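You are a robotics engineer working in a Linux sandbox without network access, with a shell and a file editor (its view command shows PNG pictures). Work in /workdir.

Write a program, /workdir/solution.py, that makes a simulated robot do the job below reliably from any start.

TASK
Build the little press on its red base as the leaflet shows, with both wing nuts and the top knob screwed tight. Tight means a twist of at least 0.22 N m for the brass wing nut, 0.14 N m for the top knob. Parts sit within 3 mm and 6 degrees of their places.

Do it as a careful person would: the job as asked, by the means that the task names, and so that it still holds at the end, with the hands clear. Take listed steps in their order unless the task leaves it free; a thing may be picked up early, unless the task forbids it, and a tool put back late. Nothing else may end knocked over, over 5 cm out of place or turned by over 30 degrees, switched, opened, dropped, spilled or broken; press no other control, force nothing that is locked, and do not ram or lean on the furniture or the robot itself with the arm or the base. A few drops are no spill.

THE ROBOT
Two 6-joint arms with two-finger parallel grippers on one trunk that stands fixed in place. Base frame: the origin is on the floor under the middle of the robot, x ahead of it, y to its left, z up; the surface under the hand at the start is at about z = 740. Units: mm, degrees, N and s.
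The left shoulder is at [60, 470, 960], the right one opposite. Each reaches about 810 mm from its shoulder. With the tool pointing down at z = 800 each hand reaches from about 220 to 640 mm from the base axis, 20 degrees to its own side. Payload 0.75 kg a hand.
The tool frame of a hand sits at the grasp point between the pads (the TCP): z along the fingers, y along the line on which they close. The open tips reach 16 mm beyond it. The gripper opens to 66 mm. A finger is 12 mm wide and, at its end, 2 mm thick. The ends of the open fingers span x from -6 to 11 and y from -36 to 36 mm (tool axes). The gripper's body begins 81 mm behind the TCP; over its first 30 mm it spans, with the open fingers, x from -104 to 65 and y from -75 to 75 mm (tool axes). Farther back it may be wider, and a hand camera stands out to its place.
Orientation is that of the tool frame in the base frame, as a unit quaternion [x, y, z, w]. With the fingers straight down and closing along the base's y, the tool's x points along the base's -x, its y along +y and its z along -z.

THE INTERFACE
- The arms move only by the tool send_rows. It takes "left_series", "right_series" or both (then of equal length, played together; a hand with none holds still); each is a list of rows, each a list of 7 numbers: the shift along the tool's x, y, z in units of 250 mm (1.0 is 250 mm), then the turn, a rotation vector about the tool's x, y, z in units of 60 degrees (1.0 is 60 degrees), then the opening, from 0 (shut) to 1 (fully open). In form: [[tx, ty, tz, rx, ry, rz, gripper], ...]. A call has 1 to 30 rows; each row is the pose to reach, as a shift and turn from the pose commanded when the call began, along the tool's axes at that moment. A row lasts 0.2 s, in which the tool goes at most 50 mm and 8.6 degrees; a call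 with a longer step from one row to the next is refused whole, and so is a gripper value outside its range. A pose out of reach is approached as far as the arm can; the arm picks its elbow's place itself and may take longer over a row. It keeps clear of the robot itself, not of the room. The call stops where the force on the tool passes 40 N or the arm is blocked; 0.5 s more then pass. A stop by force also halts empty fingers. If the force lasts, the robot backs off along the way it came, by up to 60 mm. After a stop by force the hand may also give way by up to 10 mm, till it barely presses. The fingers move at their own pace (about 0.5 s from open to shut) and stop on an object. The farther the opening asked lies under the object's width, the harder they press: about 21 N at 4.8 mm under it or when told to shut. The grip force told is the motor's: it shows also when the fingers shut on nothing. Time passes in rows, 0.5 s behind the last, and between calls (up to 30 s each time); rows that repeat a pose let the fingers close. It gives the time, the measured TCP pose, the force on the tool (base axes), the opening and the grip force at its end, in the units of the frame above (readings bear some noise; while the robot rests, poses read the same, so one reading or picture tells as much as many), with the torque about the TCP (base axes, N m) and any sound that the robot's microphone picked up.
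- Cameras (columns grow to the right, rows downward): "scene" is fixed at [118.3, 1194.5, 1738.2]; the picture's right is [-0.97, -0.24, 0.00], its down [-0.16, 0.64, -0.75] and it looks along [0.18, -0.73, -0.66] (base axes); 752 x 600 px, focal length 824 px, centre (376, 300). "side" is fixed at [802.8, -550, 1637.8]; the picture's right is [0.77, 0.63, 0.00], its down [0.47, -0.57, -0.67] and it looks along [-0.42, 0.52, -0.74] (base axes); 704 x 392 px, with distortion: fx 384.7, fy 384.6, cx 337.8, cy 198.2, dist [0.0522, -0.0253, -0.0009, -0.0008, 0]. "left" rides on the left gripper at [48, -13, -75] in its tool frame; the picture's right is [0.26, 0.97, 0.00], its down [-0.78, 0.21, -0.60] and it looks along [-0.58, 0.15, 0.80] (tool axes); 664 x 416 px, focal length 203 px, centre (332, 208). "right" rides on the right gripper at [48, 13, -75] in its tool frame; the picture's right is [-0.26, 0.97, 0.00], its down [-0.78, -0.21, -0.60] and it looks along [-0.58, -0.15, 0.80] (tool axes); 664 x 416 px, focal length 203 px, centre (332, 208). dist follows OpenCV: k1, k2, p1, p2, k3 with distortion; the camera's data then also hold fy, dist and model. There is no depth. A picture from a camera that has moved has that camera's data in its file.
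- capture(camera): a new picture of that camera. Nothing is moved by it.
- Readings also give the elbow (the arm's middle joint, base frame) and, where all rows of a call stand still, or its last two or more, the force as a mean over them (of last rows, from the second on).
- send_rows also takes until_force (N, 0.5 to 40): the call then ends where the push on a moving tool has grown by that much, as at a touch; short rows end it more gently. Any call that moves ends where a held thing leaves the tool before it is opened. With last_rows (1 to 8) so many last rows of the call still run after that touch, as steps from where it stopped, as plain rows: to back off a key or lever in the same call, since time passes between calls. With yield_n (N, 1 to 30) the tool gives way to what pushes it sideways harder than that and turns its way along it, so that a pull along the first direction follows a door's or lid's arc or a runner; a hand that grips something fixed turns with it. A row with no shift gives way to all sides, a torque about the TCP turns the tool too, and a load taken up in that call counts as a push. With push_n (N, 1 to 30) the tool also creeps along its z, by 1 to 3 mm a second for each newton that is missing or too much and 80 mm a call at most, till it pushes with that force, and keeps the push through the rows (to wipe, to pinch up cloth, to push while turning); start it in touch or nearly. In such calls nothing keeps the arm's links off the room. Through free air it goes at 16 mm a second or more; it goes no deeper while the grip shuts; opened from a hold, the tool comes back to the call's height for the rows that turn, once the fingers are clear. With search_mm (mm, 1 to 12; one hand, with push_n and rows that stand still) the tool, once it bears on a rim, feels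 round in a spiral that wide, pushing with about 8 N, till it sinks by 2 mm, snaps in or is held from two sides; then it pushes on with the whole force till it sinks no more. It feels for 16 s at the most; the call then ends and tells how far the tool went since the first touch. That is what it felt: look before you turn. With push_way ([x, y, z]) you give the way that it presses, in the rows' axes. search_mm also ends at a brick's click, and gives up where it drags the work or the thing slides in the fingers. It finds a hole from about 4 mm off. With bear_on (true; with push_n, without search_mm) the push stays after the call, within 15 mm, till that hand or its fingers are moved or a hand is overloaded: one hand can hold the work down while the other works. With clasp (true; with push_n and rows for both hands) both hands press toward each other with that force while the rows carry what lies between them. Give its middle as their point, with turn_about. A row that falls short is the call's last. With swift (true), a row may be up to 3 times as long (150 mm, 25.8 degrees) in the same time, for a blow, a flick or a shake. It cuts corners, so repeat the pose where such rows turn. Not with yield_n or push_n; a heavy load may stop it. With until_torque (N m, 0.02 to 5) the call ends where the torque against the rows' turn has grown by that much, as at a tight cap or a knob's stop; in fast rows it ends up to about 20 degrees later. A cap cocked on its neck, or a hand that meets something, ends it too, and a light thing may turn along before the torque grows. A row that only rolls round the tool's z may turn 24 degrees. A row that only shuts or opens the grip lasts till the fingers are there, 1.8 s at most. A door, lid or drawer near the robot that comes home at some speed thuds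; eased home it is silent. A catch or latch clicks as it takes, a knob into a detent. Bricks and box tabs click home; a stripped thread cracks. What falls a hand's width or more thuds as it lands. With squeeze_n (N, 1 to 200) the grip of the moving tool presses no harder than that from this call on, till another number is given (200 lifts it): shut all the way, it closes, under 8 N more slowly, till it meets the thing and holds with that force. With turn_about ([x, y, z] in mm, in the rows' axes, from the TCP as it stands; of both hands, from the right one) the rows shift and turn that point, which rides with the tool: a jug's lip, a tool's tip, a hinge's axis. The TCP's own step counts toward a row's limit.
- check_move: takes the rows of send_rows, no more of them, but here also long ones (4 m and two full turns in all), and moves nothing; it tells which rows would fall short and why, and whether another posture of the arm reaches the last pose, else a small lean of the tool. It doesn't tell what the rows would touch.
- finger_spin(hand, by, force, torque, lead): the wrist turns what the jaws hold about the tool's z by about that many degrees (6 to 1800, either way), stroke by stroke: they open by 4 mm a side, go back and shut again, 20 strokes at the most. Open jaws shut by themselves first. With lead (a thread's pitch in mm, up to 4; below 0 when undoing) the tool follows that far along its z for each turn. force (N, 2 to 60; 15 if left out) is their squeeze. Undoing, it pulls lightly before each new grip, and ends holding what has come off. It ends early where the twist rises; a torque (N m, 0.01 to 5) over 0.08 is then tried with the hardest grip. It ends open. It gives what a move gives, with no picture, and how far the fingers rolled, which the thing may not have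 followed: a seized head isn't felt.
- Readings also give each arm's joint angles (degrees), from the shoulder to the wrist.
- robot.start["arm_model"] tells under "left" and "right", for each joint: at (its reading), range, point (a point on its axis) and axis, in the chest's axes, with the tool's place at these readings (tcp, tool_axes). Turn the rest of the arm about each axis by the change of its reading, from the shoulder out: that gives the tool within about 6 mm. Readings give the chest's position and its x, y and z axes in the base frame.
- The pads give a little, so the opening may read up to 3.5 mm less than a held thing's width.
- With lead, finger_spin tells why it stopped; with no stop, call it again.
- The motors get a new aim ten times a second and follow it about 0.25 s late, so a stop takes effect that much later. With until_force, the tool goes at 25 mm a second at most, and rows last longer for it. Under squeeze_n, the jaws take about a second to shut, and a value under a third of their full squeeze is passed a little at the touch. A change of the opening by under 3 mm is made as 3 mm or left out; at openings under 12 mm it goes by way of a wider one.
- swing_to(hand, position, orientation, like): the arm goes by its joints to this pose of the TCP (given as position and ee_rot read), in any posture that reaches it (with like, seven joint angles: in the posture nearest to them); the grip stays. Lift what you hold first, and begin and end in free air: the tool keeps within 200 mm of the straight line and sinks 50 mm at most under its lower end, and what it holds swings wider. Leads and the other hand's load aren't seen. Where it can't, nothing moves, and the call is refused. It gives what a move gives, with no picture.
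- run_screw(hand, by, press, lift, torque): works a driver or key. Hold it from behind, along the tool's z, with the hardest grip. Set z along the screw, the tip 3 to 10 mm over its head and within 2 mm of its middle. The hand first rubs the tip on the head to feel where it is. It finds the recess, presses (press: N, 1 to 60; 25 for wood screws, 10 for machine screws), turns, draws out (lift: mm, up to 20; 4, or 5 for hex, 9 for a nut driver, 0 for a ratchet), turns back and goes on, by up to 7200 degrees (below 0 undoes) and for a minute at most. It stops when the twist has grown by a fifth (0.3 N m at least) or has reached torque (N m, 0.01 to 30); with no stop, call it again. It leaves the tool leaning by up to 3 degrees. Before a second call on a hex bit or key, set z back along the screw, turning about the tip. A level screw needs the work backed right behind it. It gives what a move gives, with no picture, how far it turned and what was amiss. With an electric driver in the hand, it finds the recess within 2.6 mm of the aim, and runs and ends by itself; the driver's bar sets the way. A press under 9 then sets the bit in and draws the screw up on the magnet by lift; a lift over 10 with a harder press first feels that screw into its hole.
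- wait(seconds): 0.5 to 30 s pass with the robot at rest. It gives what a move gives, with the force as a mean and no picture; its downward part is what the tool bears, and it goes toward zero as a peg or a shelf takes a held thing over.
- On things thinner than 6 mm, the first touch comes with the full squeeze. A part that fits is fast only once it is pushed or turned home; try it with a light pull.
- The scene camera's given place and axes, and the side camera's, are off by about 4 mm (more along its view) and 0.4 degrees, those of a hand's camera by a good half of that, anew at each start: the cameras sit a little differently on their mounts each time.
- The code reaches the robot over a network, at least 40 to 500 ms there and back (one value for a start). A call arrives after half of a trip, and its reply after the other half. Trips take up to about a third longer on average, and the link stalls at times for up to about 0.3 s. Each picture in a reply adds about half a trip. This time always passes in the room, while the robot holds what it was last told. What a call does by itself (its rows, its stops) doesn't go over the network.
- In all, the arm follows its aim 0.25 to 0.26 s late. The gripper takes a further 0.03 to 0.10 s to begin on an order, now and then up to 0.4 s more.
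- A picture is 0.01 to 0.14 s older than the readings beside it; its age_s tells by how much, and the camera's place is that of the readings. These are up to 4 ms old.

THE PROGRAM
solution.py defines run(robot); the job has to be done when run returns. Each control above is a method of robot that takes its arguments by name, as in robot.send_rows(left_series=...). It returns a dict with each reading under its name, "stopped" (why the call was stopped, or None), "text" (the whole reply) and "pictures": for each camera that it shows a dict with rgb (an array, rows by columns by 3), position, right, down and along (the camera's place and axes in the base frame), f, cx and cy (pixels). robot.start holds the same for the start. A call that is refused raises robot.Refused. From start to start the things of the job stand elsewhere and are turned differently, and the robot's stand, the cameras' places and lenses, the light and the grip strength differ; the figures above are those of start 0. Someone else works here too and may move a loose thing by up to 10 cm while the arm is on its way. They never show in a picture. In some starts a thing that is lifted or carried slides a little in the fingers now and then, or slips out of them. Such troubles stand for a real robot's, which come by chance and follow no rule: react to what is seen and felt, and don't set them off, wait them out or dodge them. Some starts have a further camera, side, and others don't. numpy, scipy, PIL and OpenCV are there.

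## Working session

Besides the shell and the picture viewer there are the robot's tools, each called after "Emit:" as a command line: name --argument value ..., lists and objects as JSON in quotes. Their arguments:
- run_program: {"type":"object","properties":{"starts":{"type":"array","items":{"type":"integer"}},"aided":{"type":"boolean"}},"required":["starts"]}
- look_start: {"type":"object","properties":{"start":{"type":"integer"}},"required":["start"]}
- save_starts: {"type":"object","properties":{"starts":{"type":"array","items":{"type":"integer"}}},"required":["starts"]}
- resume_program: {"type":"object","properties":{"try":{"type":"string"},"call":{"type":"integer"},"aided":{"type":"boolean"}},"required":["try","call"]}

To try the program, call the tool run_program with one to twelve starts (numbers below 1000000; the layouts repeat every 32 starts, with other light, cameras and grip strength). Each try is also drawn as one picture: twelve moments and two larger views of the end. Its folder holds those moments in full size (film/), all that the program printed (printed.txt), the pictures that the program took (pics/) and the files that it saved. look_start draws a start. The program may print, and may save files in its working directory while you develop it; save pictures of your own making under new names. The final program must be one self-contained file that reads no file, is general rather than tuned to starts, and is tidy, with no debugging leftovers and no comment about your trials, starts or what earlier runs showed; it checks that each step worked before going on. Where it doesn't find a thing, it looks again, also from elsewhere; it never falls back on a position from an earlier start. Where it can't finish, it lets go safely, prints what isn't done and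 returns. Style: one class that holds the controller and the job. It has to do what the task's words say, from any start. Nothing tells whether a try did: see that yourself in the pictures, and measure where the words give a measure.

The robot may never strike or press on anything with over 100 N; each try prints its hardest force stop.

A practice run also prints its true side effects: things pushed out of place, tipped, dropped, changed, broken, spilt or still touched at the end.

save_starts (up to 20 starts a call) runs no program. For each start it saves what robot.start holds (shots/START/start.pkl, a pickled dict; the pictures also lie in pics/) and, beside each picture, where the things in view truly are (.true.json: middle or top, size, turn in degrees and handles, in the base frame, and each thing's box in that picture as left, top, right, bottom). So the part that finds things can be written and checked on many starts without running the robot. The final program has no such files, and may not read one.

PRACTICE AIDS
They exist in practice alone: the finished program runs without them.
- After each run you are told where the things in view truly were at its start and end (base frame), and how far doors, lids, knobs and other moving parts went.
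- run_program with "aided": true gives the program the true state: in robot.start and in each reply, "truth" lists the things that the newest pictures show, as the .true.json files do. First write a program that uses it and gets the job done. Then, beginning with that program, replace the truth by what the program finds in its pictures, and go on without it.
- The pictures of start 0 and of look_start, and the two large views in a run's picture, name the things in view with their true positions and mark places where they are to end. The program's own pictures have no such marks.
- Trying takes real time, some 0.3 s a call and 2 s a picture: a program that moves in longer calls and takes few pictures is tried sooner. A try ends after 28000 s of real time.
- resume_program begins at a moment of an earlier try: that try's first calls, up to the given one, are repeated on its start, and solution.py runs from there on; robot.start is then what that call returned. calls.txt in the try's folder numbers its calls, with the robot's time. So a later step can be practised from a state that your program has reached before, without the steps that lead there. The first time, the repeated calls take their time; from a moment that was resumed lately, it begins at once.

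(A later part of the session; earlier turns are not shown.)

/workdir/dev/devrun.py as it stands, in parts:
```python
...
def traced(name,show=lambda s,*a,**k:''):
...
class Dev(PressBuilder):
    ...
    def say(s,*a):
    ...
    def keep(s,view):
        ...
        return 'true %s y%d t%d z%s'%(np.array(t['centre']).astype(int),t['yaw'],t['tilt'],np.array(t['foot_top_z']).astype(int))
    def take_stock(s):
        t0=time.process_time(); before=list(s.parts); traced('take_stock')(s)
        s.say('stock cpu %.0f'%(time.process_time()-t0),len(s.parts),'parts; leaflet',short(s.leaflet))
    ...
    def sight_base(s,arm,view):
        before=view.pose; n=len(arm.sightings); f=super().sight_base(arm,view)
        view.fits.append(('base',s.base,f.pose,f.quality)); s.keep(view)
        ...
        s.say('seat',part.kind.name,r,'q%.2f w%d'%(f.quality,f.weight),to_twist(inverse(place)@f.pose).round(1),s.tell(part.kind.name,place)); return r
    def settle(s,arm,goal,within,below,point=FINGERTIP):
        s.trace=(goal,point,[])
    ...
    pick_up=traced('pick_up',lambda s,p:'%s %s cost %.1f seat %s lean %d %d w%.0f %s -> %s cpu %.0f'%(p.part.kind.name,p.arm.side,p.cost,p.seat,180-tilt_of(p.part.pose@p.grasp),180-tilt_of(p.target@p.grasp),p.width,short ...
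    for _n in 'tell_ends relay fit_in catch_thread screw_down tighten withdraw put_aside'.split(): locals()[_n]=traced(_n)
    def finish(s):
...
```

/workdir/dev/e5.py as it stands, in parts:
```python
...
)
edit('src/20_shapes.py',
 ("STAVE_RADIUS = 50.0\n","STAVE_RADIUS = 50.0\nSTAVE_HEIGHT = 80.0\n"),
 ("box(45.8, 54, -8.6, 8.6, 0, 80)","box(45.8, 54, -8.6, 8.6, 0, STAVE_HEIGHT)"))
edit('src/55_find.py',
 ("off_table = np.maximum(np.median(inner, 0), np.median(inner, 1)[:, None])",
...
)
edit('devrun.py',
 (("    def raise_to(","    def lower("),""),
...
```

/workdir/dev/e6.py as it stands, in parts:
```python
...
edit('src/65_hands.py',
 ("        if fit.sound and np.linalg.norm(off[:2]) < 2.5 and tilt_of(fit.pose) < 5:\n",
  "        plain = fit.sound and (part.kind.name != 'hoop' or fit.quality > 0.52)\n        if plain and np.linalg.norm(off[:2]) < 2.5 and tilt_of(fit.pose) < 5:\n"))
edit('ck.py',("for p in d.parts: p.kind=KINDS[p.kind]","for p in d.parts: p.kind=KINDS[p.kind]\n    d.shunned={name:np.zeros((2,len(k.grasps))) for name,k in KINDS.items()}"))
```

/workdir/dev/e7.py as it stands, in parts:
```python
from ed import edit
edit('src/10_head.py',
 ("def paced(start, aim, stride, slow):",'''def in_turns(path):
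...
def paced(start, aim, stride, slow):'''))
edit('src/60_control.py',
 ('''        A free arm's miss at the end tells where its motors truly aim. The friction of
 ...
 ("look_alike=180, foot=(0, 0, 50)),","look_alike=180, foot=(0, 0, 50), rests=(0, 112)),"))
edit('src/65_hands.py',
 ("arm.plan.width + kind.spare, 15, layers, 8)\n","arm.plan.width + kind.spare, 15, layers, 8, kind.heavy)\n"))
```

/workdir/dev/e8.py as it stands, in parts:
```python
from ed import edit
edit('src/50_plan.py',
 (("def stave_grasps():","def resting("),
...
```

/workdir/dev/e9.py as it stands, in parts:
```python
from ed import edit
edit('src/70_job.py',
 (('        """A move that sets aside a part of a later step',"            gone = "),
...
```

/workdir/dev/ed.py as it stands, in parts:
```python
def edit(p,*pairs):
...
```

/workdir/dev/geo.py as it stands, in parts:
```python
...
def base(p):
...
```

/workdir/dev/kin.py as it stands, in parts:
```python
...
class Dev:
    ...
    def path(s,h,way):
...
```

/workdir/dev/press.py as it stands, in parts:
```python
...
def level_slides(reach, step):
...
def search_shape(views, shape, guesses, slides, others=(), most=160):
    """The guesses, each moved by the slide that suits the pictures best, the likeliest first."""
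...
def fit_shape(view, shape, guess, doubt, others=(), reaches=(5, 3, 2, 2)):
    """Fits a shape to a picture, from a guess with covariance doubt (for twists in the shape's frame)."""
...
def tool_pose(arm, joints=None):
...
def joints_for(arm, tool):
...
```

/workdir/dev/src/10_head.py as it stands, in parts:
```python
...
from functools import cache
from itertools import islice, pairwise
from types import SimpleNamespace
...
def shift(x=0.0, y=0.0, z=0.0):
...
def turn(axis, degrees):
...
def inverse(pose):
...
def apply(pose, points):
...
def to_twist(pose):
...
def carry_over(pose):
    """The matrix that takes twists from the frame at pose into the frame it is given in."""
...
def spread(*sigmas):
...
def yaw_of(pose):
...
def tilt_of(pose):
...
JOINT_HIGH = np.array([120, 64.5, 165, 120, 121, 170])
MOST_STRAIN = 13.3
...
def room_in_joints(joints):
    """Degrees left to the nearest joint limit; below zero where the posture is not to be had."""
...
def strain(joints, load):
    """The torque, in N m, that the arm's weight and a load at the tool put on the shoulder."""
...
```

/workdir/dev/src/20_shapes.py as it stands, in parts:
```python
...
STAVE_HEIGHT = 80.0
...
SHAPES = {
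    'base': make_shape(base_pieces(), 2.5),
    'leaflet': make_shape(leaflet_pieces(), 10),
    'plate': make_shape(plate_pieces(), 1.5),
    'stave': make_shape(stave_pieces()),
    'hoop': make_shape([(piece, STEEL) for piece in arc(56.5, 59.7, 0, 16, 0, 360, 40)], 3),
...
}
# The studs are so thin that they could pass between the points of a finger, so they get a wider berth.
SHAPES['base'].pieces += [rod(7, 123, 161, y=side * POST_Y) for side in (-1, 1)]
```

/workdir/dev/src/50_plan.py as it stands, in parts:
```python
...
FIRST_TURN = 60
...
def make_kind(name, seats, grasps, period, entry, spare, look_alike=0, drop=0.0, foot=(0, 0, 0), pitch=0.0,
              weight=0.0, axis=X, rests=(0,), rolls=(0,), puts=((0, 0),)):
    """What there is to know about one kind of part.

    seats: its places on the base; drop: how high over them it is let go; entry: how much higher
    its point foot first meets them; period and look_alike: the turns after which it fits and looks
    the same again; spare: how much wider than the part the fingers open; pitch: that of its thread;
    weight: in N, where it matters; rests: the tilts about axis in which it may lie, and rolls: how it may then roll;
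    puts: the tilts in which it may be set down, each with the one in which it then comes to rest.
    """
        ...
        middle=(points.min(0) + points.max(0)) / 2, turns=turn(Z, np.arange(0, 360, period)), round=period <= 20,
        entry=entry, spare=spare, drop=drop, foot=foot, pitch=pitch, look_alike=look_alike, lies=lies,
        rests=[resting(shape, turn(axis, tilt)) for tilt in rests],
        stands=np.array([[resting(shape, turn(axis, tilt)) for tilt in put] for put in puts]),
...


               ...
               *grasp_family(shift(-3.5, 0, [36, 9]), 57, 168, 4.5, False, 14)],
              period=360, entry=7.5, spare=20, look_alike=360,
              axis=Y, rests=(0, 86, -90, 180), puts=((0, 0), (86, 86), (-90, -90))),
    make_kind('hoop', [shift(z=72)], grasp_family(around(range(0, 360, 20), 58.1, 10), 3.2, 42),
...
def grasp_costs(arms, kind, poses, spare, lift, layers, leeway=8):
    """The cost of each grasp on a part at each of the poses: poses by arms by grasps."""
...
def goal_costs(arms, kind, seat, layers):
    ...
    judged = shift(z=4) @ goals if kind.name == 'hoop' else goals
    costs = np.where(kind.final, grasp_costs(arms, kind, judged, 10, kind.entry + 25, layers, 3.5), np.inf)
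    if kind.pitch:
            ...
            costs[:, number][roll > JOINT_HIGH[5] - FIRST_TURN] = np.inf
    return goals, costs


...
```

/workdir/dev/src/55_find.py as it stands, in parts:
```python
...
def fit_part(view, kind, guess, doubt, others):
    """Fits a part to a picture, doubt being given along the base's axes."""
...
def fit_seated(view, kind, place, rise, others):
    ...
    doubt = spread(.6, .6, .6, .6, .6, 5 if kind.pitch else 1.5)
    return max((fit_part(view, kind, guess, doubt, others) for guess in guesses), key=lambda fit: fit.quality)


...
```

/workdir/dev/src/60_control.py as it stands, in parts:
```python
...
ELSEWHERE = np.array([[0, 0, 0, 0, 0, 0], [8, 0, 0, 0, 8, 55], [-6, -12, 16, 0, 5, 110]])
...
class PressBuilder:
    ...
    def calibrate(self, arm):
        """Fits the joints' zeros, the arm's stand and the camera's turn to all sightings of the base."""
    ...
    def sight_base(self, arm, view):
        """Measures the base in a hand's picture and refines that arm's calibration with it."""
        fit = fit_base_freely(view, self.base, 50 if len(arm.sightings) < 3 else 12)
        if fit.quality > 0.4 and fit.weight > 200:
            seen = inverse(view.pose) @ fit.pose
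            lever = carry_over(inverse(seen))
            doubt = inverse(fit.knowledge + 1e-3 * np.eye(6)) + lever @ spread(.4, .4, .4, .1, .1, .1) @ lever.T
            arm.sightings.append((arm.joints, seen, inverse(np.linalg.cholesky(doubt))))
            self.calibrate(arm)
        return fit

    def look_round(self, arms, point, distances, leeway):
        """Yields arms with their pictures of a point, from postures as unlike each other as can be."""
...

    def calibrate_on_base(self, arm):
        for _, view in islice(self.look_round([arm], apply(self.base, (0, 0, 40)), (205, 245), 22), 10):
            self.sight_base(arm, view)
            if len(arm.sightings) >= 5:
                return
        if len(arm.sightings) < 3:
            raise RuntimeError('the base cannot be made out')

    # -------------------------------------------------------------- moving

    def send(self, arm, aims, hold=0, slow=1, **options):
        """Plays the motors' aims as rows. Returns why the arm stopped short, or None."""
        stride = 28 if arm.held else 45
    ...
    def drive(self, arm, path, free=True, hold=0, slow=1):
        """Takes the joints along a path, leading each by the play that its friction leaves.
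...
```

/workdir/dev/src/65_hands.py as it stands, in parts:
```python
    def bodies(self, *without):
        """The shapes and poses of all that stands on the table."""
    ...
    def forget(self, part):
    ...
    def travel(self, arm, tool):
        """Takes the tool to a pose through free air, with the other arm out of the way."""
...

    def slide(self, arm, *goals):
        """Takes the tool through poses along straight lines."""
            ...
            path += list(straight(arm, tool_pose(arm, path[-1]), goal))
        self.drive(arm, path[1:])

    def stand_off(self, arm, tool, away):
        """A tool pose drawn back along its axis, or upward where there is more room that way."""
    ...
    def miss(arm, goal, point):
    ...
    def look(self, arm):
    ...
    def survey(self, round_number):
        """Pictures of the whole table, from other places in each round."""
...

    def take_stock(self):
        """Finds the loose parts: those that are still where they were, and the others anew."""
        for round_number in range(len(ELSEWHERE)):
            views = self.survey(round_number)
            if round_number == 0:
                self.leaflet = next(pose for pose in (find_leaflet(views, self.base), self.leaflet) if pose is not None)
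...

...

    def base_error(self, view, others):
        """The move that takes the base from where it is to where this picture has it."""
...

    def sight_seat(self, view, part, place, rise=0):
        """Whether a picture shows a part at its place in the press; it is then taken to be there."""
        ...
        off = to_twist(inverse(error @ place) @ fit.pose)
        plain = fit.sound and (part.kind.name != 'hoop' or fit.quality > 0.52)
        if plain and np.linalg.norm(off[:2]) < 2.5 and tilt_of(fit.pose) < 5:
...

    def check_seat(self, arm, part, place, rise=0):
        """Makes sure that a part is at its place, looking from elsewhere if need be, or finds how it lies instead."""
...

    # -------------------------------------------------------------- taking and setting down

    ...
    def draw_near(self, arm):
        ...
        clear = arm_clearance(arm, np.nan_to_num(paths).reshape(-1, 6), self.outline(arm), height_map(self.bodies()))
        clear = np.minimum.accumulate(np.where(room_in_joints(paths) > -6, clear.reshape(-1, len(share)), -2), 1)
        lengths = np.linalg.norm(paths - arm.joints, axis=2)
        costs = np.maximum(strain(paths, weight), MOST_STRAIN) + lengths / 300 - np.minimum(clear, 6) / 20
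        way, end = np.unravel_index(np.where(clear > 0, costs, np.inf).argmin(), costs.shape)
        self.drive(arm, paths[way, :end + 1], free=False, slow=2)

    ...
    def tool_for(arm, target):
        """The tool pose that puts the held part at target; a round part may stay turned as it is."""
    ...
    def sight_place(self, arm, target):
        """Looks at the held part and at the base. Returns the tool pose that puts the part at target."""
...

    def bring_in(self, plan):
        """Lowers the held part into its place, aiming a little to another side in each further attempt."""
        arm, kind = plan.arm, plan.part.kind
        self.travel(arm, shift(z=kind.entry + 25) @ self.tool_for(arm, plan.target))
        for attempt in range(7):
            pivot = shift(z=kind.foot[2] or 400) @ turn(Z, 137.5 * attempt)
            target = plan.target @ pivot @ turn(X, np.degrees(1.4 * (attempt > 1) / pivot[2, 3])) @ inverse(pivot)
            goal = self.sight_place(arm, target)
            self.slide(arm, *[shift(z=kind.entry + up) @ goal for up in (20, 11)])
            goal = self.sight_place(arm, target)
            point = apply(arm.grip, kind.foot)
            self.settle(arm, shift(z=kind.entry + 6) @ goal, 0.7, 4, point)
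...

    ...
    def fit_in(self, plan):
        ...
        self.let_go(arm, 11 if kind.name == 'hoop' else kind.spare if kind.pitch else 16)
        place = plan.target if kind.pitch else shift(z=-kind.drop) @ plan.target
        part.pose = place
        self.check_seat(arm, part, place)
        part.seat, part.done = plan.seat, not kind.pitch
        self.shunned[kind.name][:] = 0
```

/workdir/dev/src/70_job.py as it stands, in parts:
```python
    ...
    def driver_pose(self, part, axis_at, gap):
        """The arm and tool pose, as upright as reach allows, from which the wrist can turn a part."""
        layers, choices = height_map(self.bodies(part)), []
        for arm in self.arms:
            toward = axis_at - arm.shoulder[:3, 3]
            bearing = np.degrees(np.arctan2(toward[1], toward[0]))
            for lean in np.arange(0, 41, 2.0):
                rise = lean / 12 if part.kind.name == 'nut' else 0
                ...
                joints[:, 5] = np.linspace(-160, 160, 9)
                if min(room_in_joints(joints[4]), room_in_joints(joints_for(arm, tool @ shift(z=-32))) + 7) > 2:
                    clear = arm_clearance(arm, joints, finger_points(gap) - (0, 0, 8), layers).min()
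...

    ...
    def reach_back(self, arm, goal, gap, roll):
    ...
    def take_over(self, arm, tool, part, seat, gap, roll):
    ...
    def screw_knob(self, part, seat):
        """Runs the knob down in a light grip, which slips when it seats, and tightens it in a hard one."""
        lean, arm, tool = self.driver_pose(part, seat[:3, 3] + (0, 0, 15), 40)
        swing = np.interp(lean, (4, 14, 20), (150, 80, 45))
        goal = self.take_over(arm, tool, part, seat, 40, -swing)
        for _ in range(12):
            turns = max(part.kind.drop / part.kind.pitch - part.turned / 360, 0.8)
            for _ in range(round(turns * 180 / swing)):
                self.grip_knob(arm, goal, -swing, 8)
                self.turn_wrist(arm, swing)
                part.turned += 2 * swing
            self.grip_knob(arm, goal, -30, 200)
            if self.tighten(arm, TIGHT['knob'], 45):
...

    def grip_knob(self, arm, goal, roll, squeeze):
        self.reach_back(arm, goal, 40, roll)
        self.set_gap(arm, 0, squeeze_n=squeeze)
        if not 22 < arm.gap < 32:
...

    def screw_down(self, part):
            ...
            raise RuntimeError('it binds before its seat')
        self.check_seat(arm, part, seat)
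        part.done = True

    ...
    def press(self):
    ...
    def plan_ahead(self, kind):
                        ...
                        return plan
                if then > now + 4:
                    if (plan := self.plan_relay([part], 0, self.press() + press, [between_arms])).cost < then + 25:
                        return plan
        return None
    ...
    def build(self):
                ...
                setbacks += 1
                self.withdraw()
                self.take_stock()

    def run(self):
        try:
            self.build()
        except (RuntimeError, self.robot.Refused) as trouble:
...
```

```bash
cd /workdir/dev; cp -r src /tmp/src_030
python - <<'EOF'
from ed import edit
edit('src/10_head.py',("from itertools import islice, pairwise","from itertools import chain, islice, pairwise"))
edit('src/20_shapes.py',("# The studs are so thin","""STAVE_TOP = SimpleNamespace(**vars(SHAPES['stave']) | {
    name: getattr(SHAPES['stave'], name)[SHAPES['stave'].points[:, 2] > STAVE_HEIGHT - 8]
    for name in ('points', 'along', 'faces', 'piece', 'sharp')})
# The studs are so thin"""))
edit('src/55_find.py',("""    return max((fit_part(view, kind, guess, doubt, others) for guess in guesses), key=lambda fit: fit.quality)
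""","""    fit = max((fit_part(view, kind, guess, doubt, others) for guess in guesses), key=lambda fit: fit.quality)
    if kind.name == 'hoop':
        fit.sound &= fit.quality > 0.52
    if kind.name == 'stave':
        top = fit_shape(view, STAVE_TOP, place, spread(1, 1, .6, .6, .6, 1.5), others)
        fit.sound &= top.weight > 20 and top.quality > 0.42 and top.quality + fit.quality > 0.88
    return fit


def fit_astray(views, kind, place, others):
    \"\"\"The pose of a part that sits too high at its place in the press, or leans there, or None.\"\"\"
    angles = np.arange(-30, 31, 6) if kind.name == 'stave' else np.zeros(1)
    guesses = [shift(z=up) @ place @ lean for up in (0, 6, 12) for lean in np.r_[turn(X, angles[::2]), turn(Y, angles)]]
    tries = [[fit_part(view, kind, guess, spread(2, 2, 3, 3, 3, 4), others) for view in views]
             for guess in search_shape(views, kind.shape, guesses, level_slides(8, 1), others)[:3]]
    fits = max(tries, key=lambda fits: sum(fit.quality * fit.sound for fit in fits))
    best = max(fits, key=lambda fit: fit.quality * fit.sound * min(fit.weight, 80))
    return best.pose if best.sound and np.mean([fit.quality for fit in fits if fit.weight > 12]) > 0.3 else None
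"""))
edit('src/50_plan.py',
("""              weight=0.0, axis=X, rests=(0,), rolls=(0,), puts=((0, 0),)):""","""              approach=None, weight=0.0, axis=X, rests=(0,), rolls=(0,), puts=((0, 0),)):"""),
("""    its point foot first meets them; period and look_alike: the turns after which it fits and looks
    the same again; spare: how much wider than the part the fingers open; pitch: that of its thread;
    weight: in N, where it matters; rests: the tilts about axis in which it may lie, and rolls: how it may then roll;
""","""    its point foot first meets them; approach: from where it comes straight in; period and look_alike:
    the turns after which it fits and looks the same again; spare: how much wider than the part the
    fingers open; pitch: that of its thread; weight: in N, where it matters;
    rests: the tilts about axis in which it may lie, and rolls: how it may then roll;
"""),
("""        entry=entry, spare=spare, drop=drop, foot=foot, pitch=pitch, look_alike=look_alike, lies=lies,
        rests=""","""        entry=entry, spare=spare, drop=drop, foot=foot, pitch=pitch, look_alike=look_alike, lies=lies,
        approach=np.array(approach or (0, 0, entry + 25)), rests="""),
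("""              period=360, entry=7.5, spare=20, look_alike=360,
""","""              period=360, entry=7.5, spare=20, look_alike=360, approach=(6, 0, STAVE_HEIGHT + 15),
"""),
(("    costs = np.where(kind.final, grasp_costs(arms, kind, judged","    return goals, costs"),
"""    costs = np.where(kind.final, grasp_costs(arms, kind, judged, 10, kind.approach[Z], layers, 3.5), np.inf)
    joints = np.stack([joints_for(arm, goals[:, None] @ shift(*kind.approach) @ kind.grasps) for arm in arms], 1)
    costs += np.square(np.maximum(35 - np.nan_to_num(joints[..., 2]), 0) / 2.5)
    if kind.pitch:
        costs = np.max([np.roll(costs, step, 0) for step in range(FIRST_TURN * len(goals) // 360 + 1)], 0)
        costs[joints[..., 5] > JOINT_HIGH[5] - FIRST_TURN] = np.inf
"""))
edit('src/60_control.py',
("""    def calibrate_on_base(self, arm):
        for _, view in islice(self.look_round([arm], apply(self.base, (0, 0, 40)), (205, 245), 22), 10):
            self.sight_base(arm, view)
            if len(arm.sightings) >= 5:
                return
        if len(arm.sightings) < 3:
            raise RuntimeError('the base cannot be made out')
""","""    def calibrate_on_base(self, arm):
        \"\"\"Calibrates an arm. Returns its last pictures, which show well what lies around the base.\"\"\"
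        views = []
        for _, view in islice(self.look_round([arm], apply(self.base, (0, 0, 40)), (205, 245), 22), 10):
            if self.sight_base(arm, view):
                views = [*views[-1:], view]
            if len(arm.sightings) >= 5:
                break
        if len(arm.sightings) < 3:
            raise RuntimeError('the base cannot be made out')
        return views
"""),
("""        if fit.quality > 0.4 and fit.weight > 200:
            seen = inverse(view.pose) @ fit.pose
            lever = carry_over(inverse(seen))
            doubt = inverse(fit.knowledge + 1e-3 * np.eye(6)) + lever @ spread(.4, .4, .4, .1, .1, .1) @ lever.T
            arm.sightings.append((arm.joints, seen, inverse(np.linalg.cholesky(doubt))))
            self.calibrate(arm)
        return fit
""","""        if fit.quality < 0.4 or fit.weight < 200:
            return False
        seen = inverse(view.pose) @ fit.pose
        lever = carry_over(inverse(seen))
        doubt = inverse(fit.knowledge + 1e-3 * np.eye(6)) + lever @ spread(.4, .4, .4, .1, .1, .1) @ lever.T
        arm.sightings.append((arm.joints, seen, inverse(np.linalg.cholesky(doubt))))
        self.calibrate(arm)
        view.pose = tool_pose(arm) @ arm.mount
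        return True
"""),
("""refines that arm's calibration with it.\"\"\"""","""refines that arm's calibration, if it shows plainly.\"\"\""""))
edit('src/65_hands.py',
("""    def take_stock(self):
        \"\"\"Finds the loose parts: those that are still where they were, and the others anew.\"\"\"
        for round_number in range(len(ELSEWHERE)):
            views = self.survey(round_number)
""","""    def take_stock(self, *earlier_views):
        \"\"\"Finds the loose parts: those that are still where they were, and the others anew.\"\"\"
        for round_number in range(len(ELSEWHERE)):
            views = [*self.survey(round_number), *earlier_views]
"""),
(("        plain = fit.sound and (part.kind.name != 'hoop'","    # -------------------------------------------------------------- taking and setting down"),
"""        if fit.sound and np.linalg.norm(off[:2]) < 2.5 and tilt_of(fit.pose) < 5:
            spin = turn(Z, yaw_of(inverse(place) @ fit.pose) * part.kind.round)
            part.pose = place @ shift(z=off[2] * (rise > 0)) @ spin
            return True
        return False

    def check_seats(self, parts, *first_views):
        \"\"\"Makes sure that parts are at their places in the press, looking from elsewhere if need be.

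        One that is not is measured as it lies, and counts as loose again unless it has been screwed on.
        \"\"\"
        kind, views = parts[0].kind, []
        top = np.mean([apply(part.pose, (0, 0, 2 * kind.middle[Z])) for part in parts], 0)
        elsewhere = islice(self.look_round(self.arms, top, (80, 110), 16), 4 if kind.name == 'stave' else 2)
        for view in chain(first_views, (view for _, view in elsewhere)):
            views.append(view)
            if not (parts := [part for part in parts if not self.sight_seat(view, part, part.pose)]):
                return
        for part in parts:
            pose = fit_astray(views, kind, part.pose, self.bodies(part))
            if pose is None:
                self.forget(part)
            else:
                part.pose, part.done, part.seat = pose, False, part.seat if part.turned else None
        raise RuntimeError('it does not sit right')

    def unbound(self):
        \"\"\"The staves that stand in the base while no hoop holds them; a touch may tip them.\"\"\"
        seated = [part for part in self.parts if part.done]
        bound = any(part.kind.name == 'hoop' for part in seated)
        return [part for part in seated if part.kind.name == 'stave' and not bound]

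"""),
("""        clear = np.minimum.accumulate(np.where(room_in_joints(paths) > -6, clear.reshape(-1, len(share)), -2), 1)
        lengths = np.linalg.norm(paths - arm.joints, axis=2)
        costs = np.maximum(strain(paths, weight), MOST_STRAIN) + lengths / 300 - np.minimum(clear, 6) / 20
        way, end = np.unravel_index(np.where(clear > 0, costs, np.inf).argmin(), costs.shape)
""","""        clear = np.where(room_in_joints(paths) > -6, np.minimum(clear, 6).reshape(-1, len(share)), -2)
        free = np.minimum.accumulate(clear, 1) >= np.clip(clear[0, 0], 0, 2)
        costs = np.maximum(strain(paths, weight), MOST_STRAIN) + np.linalg.norm(paths - arm.joints, axis=2) / 300
        costs -= np.cumsum(clear, 1) / np.arange(1, len(share) + 1) / 20
        way, end = np.unravel_index(np.where(free, costs, np.inf).argmin(), costs.shape)
"""),
("""    def bring_in(self, plan):
""","""    def hover(self, arm, target):
        \"\"\"Brings the held part just over target, and returns the tool pose that puts it there.

        What is askew is set right at the start of the approach, clear of the parts in the press.
        \"\"\"
        kind = arm.held.kind
        for again in range(3):
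            goal = self.sight_place(arm, target)
            way, spin = self.miss(arm, goal, arm.grip[:3, 3])
            if np.hypot(*way[:2]) > 4 or np.linalg.norm(spin) > 2.5:
                lift = shift(z=max(kind.approach[Z] + way[Z], 0))
                self.slide(arm, lift @ tool_pose(arm), shift(*target[:3, :3] @ kind.approach) @ goal)
            elif again:
                break
            self.slide(arm, *[shift(z=kind.entry + up) @ goal for up in (20, 11)], slow=1 + (kind.name == 'stave'))
        return goal

    def bring_in(self, plan):
"""),
("""        self.travel(arm, shift(z=kind.entry + 25) @ self.tool_for(arm, plan.target))
""","""        self.travel(arm, self.tool_for(arm, plan.target @ shift(*kind.approach)))
"""),
("""            goal = self.sight_place(arm, target)
            self.slide(arm, *[shift(z=kind.entry + up) @ goal for up in (20, 11)])
            goal = self.sight_place(arm, target)
            point =""","""            goal = self.hover(arm, target)
            point ="""),
("""    def slide(self, arm, *goals):""","""    def slide(self, arm, *goals, slow=1):"""),
("""        self.drive(arm, path[1:])

    def stand_off""","""        self.drive(arm, path[1:], slow=slow)

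    def stand_off"""),
("""        place = plan.target if kind.pitch else shift(z=-kind.drop) @ plan.target
        part.pose = place
        self.check_seat(arm, part, place)
        part.seat, part.done = plan.seat, not kind.pitch
""","""        part.pose = plan.target if kind.pitch else shift(z=-kind.drop) @ plan.target
        part.seat, part.done, part.turned = plan.seat, not kind.pitch, 0.0
        self.check_seats(self.unbound() or [part], self.look(arm))
"""))
edit('src/70_job.py',
("""room_in_joints(joints_for(arm, tool @ shift(z=-32))) + 7) > 2:""","""room_in_joints(joints_for(arm, tool @ shift(z=-32))) + 11) > 6:"""),
("""        lean, arm, tool = self.driver_pose(part, seat[:3, 3] + (0, 0, 15), 40)
        swing = np.interp(lean, (4, 14, 20), (150, 80, 45))
        goal = self.take_over(arm, tool, part, seat, 40, -swing)
""","""        lean, arm, tool = self.driver_pose(part, seat[:3, 3] + (0, 0, 17 + part.kind.drop), 40)
        swing = np.interp(lean, (4, 14, 20), (150, 80, 45))
        goal = self.take_over(arm, tool, part, seat, 40, -swing)
"""),
("self.grip_knob(arm, goal, -swing, 8)","self.grip_knob(arm, part, goal, -swing, 8)"),
("self.grip_knob(arm, goal, -30, 200)","self.grip_knob(arm, part, goal, -30, 200)"),
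("""    def grip_knob(self, arm, goal, roll, squeeze):
        self.reach_back(arm, goal, 40, roll)
""","""    def grip_knob(self, arm, part, goal, roll, squeeze):
        sunk = min(part.turned / 360 * part.kind.pitch, part.kind.drop)
        self.reach_back(arm, shift(z=-sunk) @ goal, 40, roll)
"""),
("""        self.check_seat(arm, part, seat)
""","""        part.pose = seat
        self.check_seats([part], self.look(arm))
"""),
("""                if then > now + 4:
                    if (plan := self.plan_relay([part], 0, self.press() + press, [between_arms])).cost < then + 25:
""","""                for keep_free in ([between_arms], []) if then > now + 4 else ():
                    if (plan := self.plan_relay([part], 0, self.press() + press, keep_free)).cost < then + 25:
"""),
("""        for arm in self.arms:
            self.calibrate_on_base(arm)
        self.take_stock()
""","""        self.take_stock(*[view for arm in self.arms for view in self.calibrate_on_base(arm)])
"""),
("""                self.withdraw()
                self.take_stock()
""","""                self.withdraw()
                if self.unbound():
                    with suppress(RuntimeError):
                        self.check_seats(self.unbound())
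                self.take_stock()
"""))
edit('devrun.py',
("    def take_stock(s):\n        t0=time.process_time(); before=list(s.parts); traced('take_stock')(s)","    def take_stock(s,*v):\n        t0=time.process_time(); before=list(s.parts); traced('take_stock')(s,*v)"),
(("        before=view.pose; n=len(arm.sightings)","    def base_error"),"""        before=view.pose; ok=super().sight_base(arm,view); s.keep(view)
        s.say('base',arm.side,ok,'pred',to_twist(inverse(s.base)@before@arm.sightings[-1][1]).round(1) if ok else '')
        return ok
"""),
("'tell_ends relay fit_in","'tell_ends hover check_seats relay fit_in"),
("    def settle(s,arm","""    def sight_place(s,arm,target):
        g=super().sight_place(arm,target); w,r=s.miss(arm,g,arm.grip[:3,3]); s.say('place miss',w.round(1),r.round(1),'elbow %d'%arm.joints[2]); return g
    def settle(s,arm"""))
EOF
./build.sh; (python t17.py 0 1 2 3 4 5 6 7 8 9 > /tmp/p1.txt & python t17.py 10 11 12 13 14 15 16 17 18 19 > /tmp/p2.txt; wait); cat /tmp/p1.txt /tmp/p2.txt | sed 's/stave/S/g; s/plate[^;]*; //' | cut -c1-420
```

```text
0 [403.  59.] 10s S l 2.7(20,20); S l 3.6(30,30); S l 1.5(10,10); S l 1.4(10,10); S l 0.7(10,10); hoop r 0.3(0,0); beam r 2.8(32,32); nut~ r 12.4(0,55); nut r 0.3(5,5)Dr0; nut~* r 19.4(35,35); nut~ r 7.0(35,20); nut l 0.2(0,0)Dl0; wheel r 1.9(20,20); knob r 2.4(30,30)Dl0
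1 [406. -46.] 6s S r 3.2(30,30); S r 3.2(30,30); S l 3.1(30,30); S l 1.1(20,20); S l 3.5(10,10); hoop r 0.0(0,0); beam r 0.5(0,0); nut~ r 8.1(35,20); nut l 0.7(0,0)Dl0; nut~ r 7.0(25,30); nut r 0.1(0,0)Dr0; wheel r 0.2(0,0); knob r 0.3(10,10)Dr0
2 [457.  -4.] 8s S* r 11.4(56,56); S l 5.4(40,40); S l 3.5(30,30); S l 1.9(20,20); S~ l 9.2(30,30); S r 1.0(20,20); hoop r 0.1(0,0); beam r 7.7(31,31); nut~ l 7.4(25,30); nut l 0.2(0,0)Dl0; nut~ r 7.2(35,20); nut r 0.1(5,5)Dr0; wheel r 1.5(10,10); knob r 2.2(21,21)Dr14
3 [454. -52.] 9s S~* r 22.2(56,56); nut~ r 18.6(25,32); S l 3.0(30,30); S r 1.1(20,20); S~ l 9.3(10,10); S r 3.3(30,30); S l 2.6(30,30); S~ l 13.2(30,30); S r 0.8(10,10); hoop r 0.0(0,0); beam r 2.8(21,21); nut r 2.6(30,30)Dl6; nut~ r 7.4(15,40); nut r 0.3(0,0)Dr0; wheel r 0.1(0,0); knob r 0.4(10,10)Dr4
4 [457.  47.] 10s S l 2.4(30,30); S l 3.5(30,30); S l 3.1(30,30); S l 1.6(10,10); S l 0.7(10,10); hoop r 1.1(21,21); beam r 8.7(42,42); nut~ r 7.1(35,20); nut r 0.3(10,10)Dr4; nut~ l 23.8(50,50); nut~ l 7.4(25,30); nut l 0.1(0,0)Dl0; wheel r 3.0(30,30); knob l 2.6(31,31)Dl6
5 [457. -49.] 8s S l 3.0(30,30); S r 2.2(20,20); S r 3.0(30,30); S l 2.1(30,30); S~ l 9.1(30,30); S r 1.1(10,10); hoop r 0.0(0,0); beam r 4.9(31,31); nut~ l 7.4(25,30); nut l 0.3(10,10)Dl6; nut~* l 22.1(30,30); nut~ l 7.5(30,25); nut r 0.6(5,5)Dr0; wheel r 0.2(0,0); knob r 0.9(10,10)Dr6
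6 [445.  44.] 5s S l 3.2(30,30); S l 1.2(20,20); S l 3.6(30,30); S l 1.1(10,10); S l 0.7(10,10); hoop r 0.5(10,10); beam r 4.1(31,31); nut~ r 7.9(20,35); nut r 0.3(10,10)Dr2; nut~ l 10.8(5,60); nut l 0.1(0,0)Dl0; wheel r 5.6(40,40); knob r 3.6(31,31)Dl4
7 [457.  -1.] 10s wheel~ r 16.1(40,40); plate l 1.3(10,10); S* r 10.6(42,42); S l 5.3(40,40); S l 3.2(30,30); S l 1.6(20,20); S l 3.3(30,30); hoop r 0.1(0,0); beam r 2.9(32,32); nut~ l 7.4(30,25); nut r 0.3(5,5)Dr0; nut~ r 13.1(15,15); nut~ r 7.3(30,25); nut l 0.2(5,5)Dl0; wheel r 1.8(20,20); knob r 2.3(31,31)Dl16
8 [397. -43.] 6s S r 4.3(30,30); S l 3.3(30,30); S l 2.6(30,30); S l 1.4(20,20); S~ l 8.4(30,30); S r 0.7(10,10); hoop r 0.0(0,0); beam r 0.1(0,0); nut~ r 8.0(35,20); nut l 0.7(0,0)Dl0; nut~ r 7.4(30,25); nut r 0.1(0,0)Dr0; wheel r 0.0(0,0); knob r 4.5(21,21)Dr0
9 [406. -46.] 7s S* r 7.7(28,28); S l 3.6(30,30); S l 5.0(30,30); S l 0.9(20,20); S l 3.3(10,10); hoop r 0.0(0,0); beam r 0.3(0,0); nut~ r 8.4(20,35); nut l 0.0(0,0)Dl0; nut~ r 9.2(10,45); nut r 0.2(0,0)Dr0; wheel r 0.0(0,0); knob r 0.3(10,10)Dr0
10 [409. -67.] 9s S r 2.7(20,20); S r 3.2(30,30); S r 1.4(20,20); S~ l 6.8(10,10); S r 0.9(10,10); S~ l 7.5(10,10); S r 0.8(10,10); hoop r 0.0(0,0); beam r 0.2(0,0); nut~ r 7.2(25,30); nut l 0.3(5,5)Dl0; nut~ r 9.8(25,30); nut r 1.2(20,20)Dr0; wheel r 0.0(0,0); knob r 0.0(0,0)Dr0
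11 [ 403. -145.] 15s S r 2.2(20,20); S~ l 7.0(10,10); S r 1.1(10,10); S~ l 6.9(10,10); S r 0.9(10,10); S~ l 8.9(20,20); S r 1.5(20,20); S~* l 11.5(28,28); S r 0.7(10,10); hoop r 0.0(0,0); beam r 0.2(0,0); nut~ r 13.4(15,15); nut~ r 6.9(25,30); nut r 0.1(0,0)Dr0; nut~ r 14.6(20,20); nut~ l 7.0(30,25); nut r 0.1(5,5)Dr0; wheel r 0.0(0,0); knob r 0.0(0,0)Dr0
12 [448. 104.] 11s S l 3.3(30,30); S l 3.1(30,30); S l 1.1(10,10); S l 1.6(10,10); S~ l 9.2(20,20); S l 0.9(10,10); hoop r 2.6(32,32); beam~ r 10.0(32,32); beam l 2.4(32,32); nut~ r 8.5(10,45); nut l 1.0(20,20)Dl8; nut~ l 24.9(35,35); nut~ r 7.1(30,25); nut l 0.2(0,0)Dl0; wheel r 5.5(40,40); knob l 1.1(0,0)Dl0
13 [400.  -1.] 10s S l 1.1(20,20); S l 3.5(30,30); S l 3.1(30,30); S l 2.2(10,10); S~ l 8.3(20,20); S r 0.7(10,10); hoop r 0.0(0,0); beam r 0.6(10,10); nut~ l 10.0(10,45); nut l 0.1(0,0)Dl0; nut~ l 18.6(35,35); nut~ l 7.4(35,20); nut r 0.4(0,0)Dr0; wheel r 0.2(0,0); knob r 1.7(20,20)Dl6
14 [514.   2.] 8s S* l 12.5(56,56); S l 3.4(30,30); S l 11.1(50,50); S l 11.2(40,40); S~* l 13.1(28,28); S l 2.3(30,30); hoop r 1.3(21,21); beam~ r 52.6(63,63); beam r 9.2(42,42); nut~ l 7.7(30,25); nut l 0.6(15,15)Dl6; nut~ l 7.9(30,25); nut r 0.8(15,15)Dr8; wheel r 3.5(30,30); knob l 3.7(40,40)Dl26
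15 [ 415. -151.] 10s S r 3.3(30,30); S r 1.1(10,10); S r 0.8(10,10); S~ l 7.4(10,10); S r 1.3(10,10); S~ l 13.6(40,40); S r 0.7(10,10); hoop r 0.0(0,0); beam r 0.9(0,0); nut~ r 12.2(5,5); nut~ r 7.0(30,25); nut r 0.1(0,0)Dr0; nut~* r 17.0(15,15); nut~ l 6.9(25,30); nut r 0.1(5,5)Dr0; wheel r 0.0(0,0); knob r 0.0(0,0)Dr0
16 [502.  50.] 7s nut~ r 16.4(40,20); S* l 11.2(56,56); S l 3.5(30,30); S l 3.0(30,30); S l 1.3(10,10); S l 1.2(10,10); hoop r 2.6(32,32); beam~ r 38.2(52,52); beam l 2.4(32,32); nut r 1.3(20,20)Dr14; nut~ r 7.0(30,25); nut l 0.2(0,0)Dl0; wheel r 5.5(40,40); knob r 6.2(50,50)Dl14
17 [406.  62.] 10s S l 2.9(20,20); S r 3.1(30,30); S l 1.3(10,10); S l 1.0(10,10); S l 1.4(10,10); hoop r 0.4(10,10); beam r 2.8(32,32); nut~ r 9.4(0,55); nut r 0.3(5,5)Dr0; nut~ r 15.1(15,15); nut~ r 7.0(35,20); nut l 0.2(0,0)Dl0; wheel r 1.9(20,20); knob r 2.7(30,30)Dl0
18 [451.  -1.] 9s S l 5.8(30,30); S l 5.1(40,40); S l 3.8(30,30); S~ l 10.3(30,30); S l 2.2(20,20); S~* l 12.1(28,28); S l 1.1(10,10); hoop r 0.1(0,0); beam r 1.6(21,21); nut~ r 7.2(40,15); nut r 0.0(0,0)Dr0; nut~ l 7.0(20,35); nut l 0.1(0,0)Dl0; wheel r 1.8(20,20); knob r 2.4(30,30)Dl14
19 [412.  47.] 12s S l 3.5(30,30); S l 3.3(30,30); S l 1.1(10,10); S l 1.9(10,10); S l 0.7(10,10); hoop r 0.2(0,0); beam l 7.7(31,31); nut~ r 14.3(5,5); nut~ r 7.1(25,30); nut r 0.1(0,0)Dr0; nut~* l 19.0(35,35); nut~ l 7.9(10,45); nut l 0.3(10,10)Dl0; wheel r 1.9(20,20); knob l 2.2(20,20)Dl0
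```

```bash
cd /workdir/dev; cat build.sh; mkdir -p /tmp/old && cp dbg.py common.py t17.py /tmp/old/ && cat /tmp/src_030/*.py > /tmp/old/press.py && cd /tmp/old && (python t17.py 2 3 7 9 > /tmp/q1.txt & python t17.py 14 16 18 8 > /tmp/q2.txt; wait); cat /tmp/q1.txt /tmp/q2.txt | sed 's/stave/S/g; s/plate[^;]*; //' | cut -c1-420
```

```text
#!/bin/bash
cat /workdir/dev/src/*.py > /workdir/dev/press.py
2 [457.  -4.] 9s S l 2.9(30,30); S l 5.2(40,40); S~ l 8.8(10,10); S l 3.0(30,30); S~ l 9.0(30,30); S r 0.7(10,10); S~* r 12.3(28,28); S r 1.2(10,10); hoop r 0.1(0,0); beam r 7.7(31,31); nut~ l 7.4(25,30); nut l 0.2(0,0)Dl0; nut~ r 7.2(35,20); nut r 0.1(5,5)Dr0; wheel r 1.5(10,10); knob r 2.1(21,21)Dr14
3 [454. -52.] 8s S~* r 22.2(56,56); nut~ r 18.6(25,32); S r 3.2(30,30); S~ l 6.8(10,10); S r 1.1(20,20); S l 3.6(30,30); S l 2.2(20,20); S~ l 13.2(30,30); S r 0.8(10,10); hoop r 0.0(0,0); beam r 2.8(21,21); nut r 2.6(30,30)Dl4; nut~ r 7.4(15,40); nut r 0.3(0,0)Dr0; wheel r 0.1(0,0); knob r 0.4(10,10)Dr4
7 [457.  -1.] 13s wheel~ r 16.1(40,40); plate l 1.3(10,10); S l 2.5(30,30); S l 4.8(30,30); S l 3.4(30,30); S r 0.8(10,10); S~ l 8.6(30,30); S r 1.2(10,10); hoop r 0.1(0,0); beam r 2.9(32,32); nut~ l 7.4(30,25); nut r 0.3(5,5)Dr0; nut~ r 13.1(15,15); nut~ r 7.3(30,25); nut l 0.2(5,5)Dl0; wheel r 1.8(20,20); knob r 2.3(31,31)Dl14
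9 [406. -46.] 6s S* l 6.1(28,28); S l 3.6(30,30); S l 0.9(20,20); S l 5.0(30,30); S~ l 10.9(40,40); S r 1.2(10,10); hoop r 0.0(0,0); beam r 0.3(0,0); nut~ r 8.4(20,35); nut l 0.0(0,0)Dl0; nut~ r 9.2(10,45); nut r 0.2(0,0)Dr0; wheel r 0.0(0,0); knob r 0.3(10,10)Dr0
14 [514.   2.] 9s S* l 12.5(56,56); S l 3.4(30,30); S l 8.6(50,50); S l 1.1(20,20); S~* l 15.1(28,28); S l 4.1(30,30); hoop r 1.3(21,21); beam~ r 52.6(63,63); beam r 9.2(42,42); nut~ l 7.7(30,25); nut l 0.6(15,15)Dl6; nut~ l 7.9(30,25); nut r 0.8(15,15)Dr6; wheel r 3.5(30,30); knob l 3.7(40,40)Dl24
16 [502.  50.] 6s nut~ r 16.4(40,20); S l 2.9(30,30); S l 3.0(30,30); S l 3.2(30,30); S l 0.7(10,10); S l 1.6(10,10); hoop r 2.6(32,32); beam~ r 38.2(52,52); beam l 2.4(32,32); nut r 1.3(20,20)Dr12; nut~ r 7.0(30,25); nut l 0.2(0,0)Dl0; wheel r 5.5(40,40); knob r 6.2(50,50)Dl12
18 [451.  -1.] 8s S l 2.7(30,30); S l 3.9(30,30); S l 3.8(30,30); S l 2.6(30,30); S~* l 12.3(28,28); S l 1.2(10,10); hoop r 0.1(0,0); beam r 1.6(21,21); nut~ r 7.2(40,15); nut r 0.0(0,0)Dr0; nut~ l 7.0(20,35); nut l 0.1(0,0)Dl0; wheel r 1.8(20,20); knob r 2.4(30,30)Dl14
8 [397. -43.] 7s S l 3.3(30,30); S r 4.3(30,30); S l 1.2(10,10); S l 2.6(30,30); S~ l 8.4(30,30); S r 0.7(10,10); hoop r 0.0(0,0); beam r 0.1(0,0); nut~ r 8.0(35,20); nut l 0.7(0,0)Dl0; nut~ r 7.4(30,25); nut r 0.1(0,0)Dr0; wheel r 0.0(0,0); knob r 4.5(21,21)Dr0
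```

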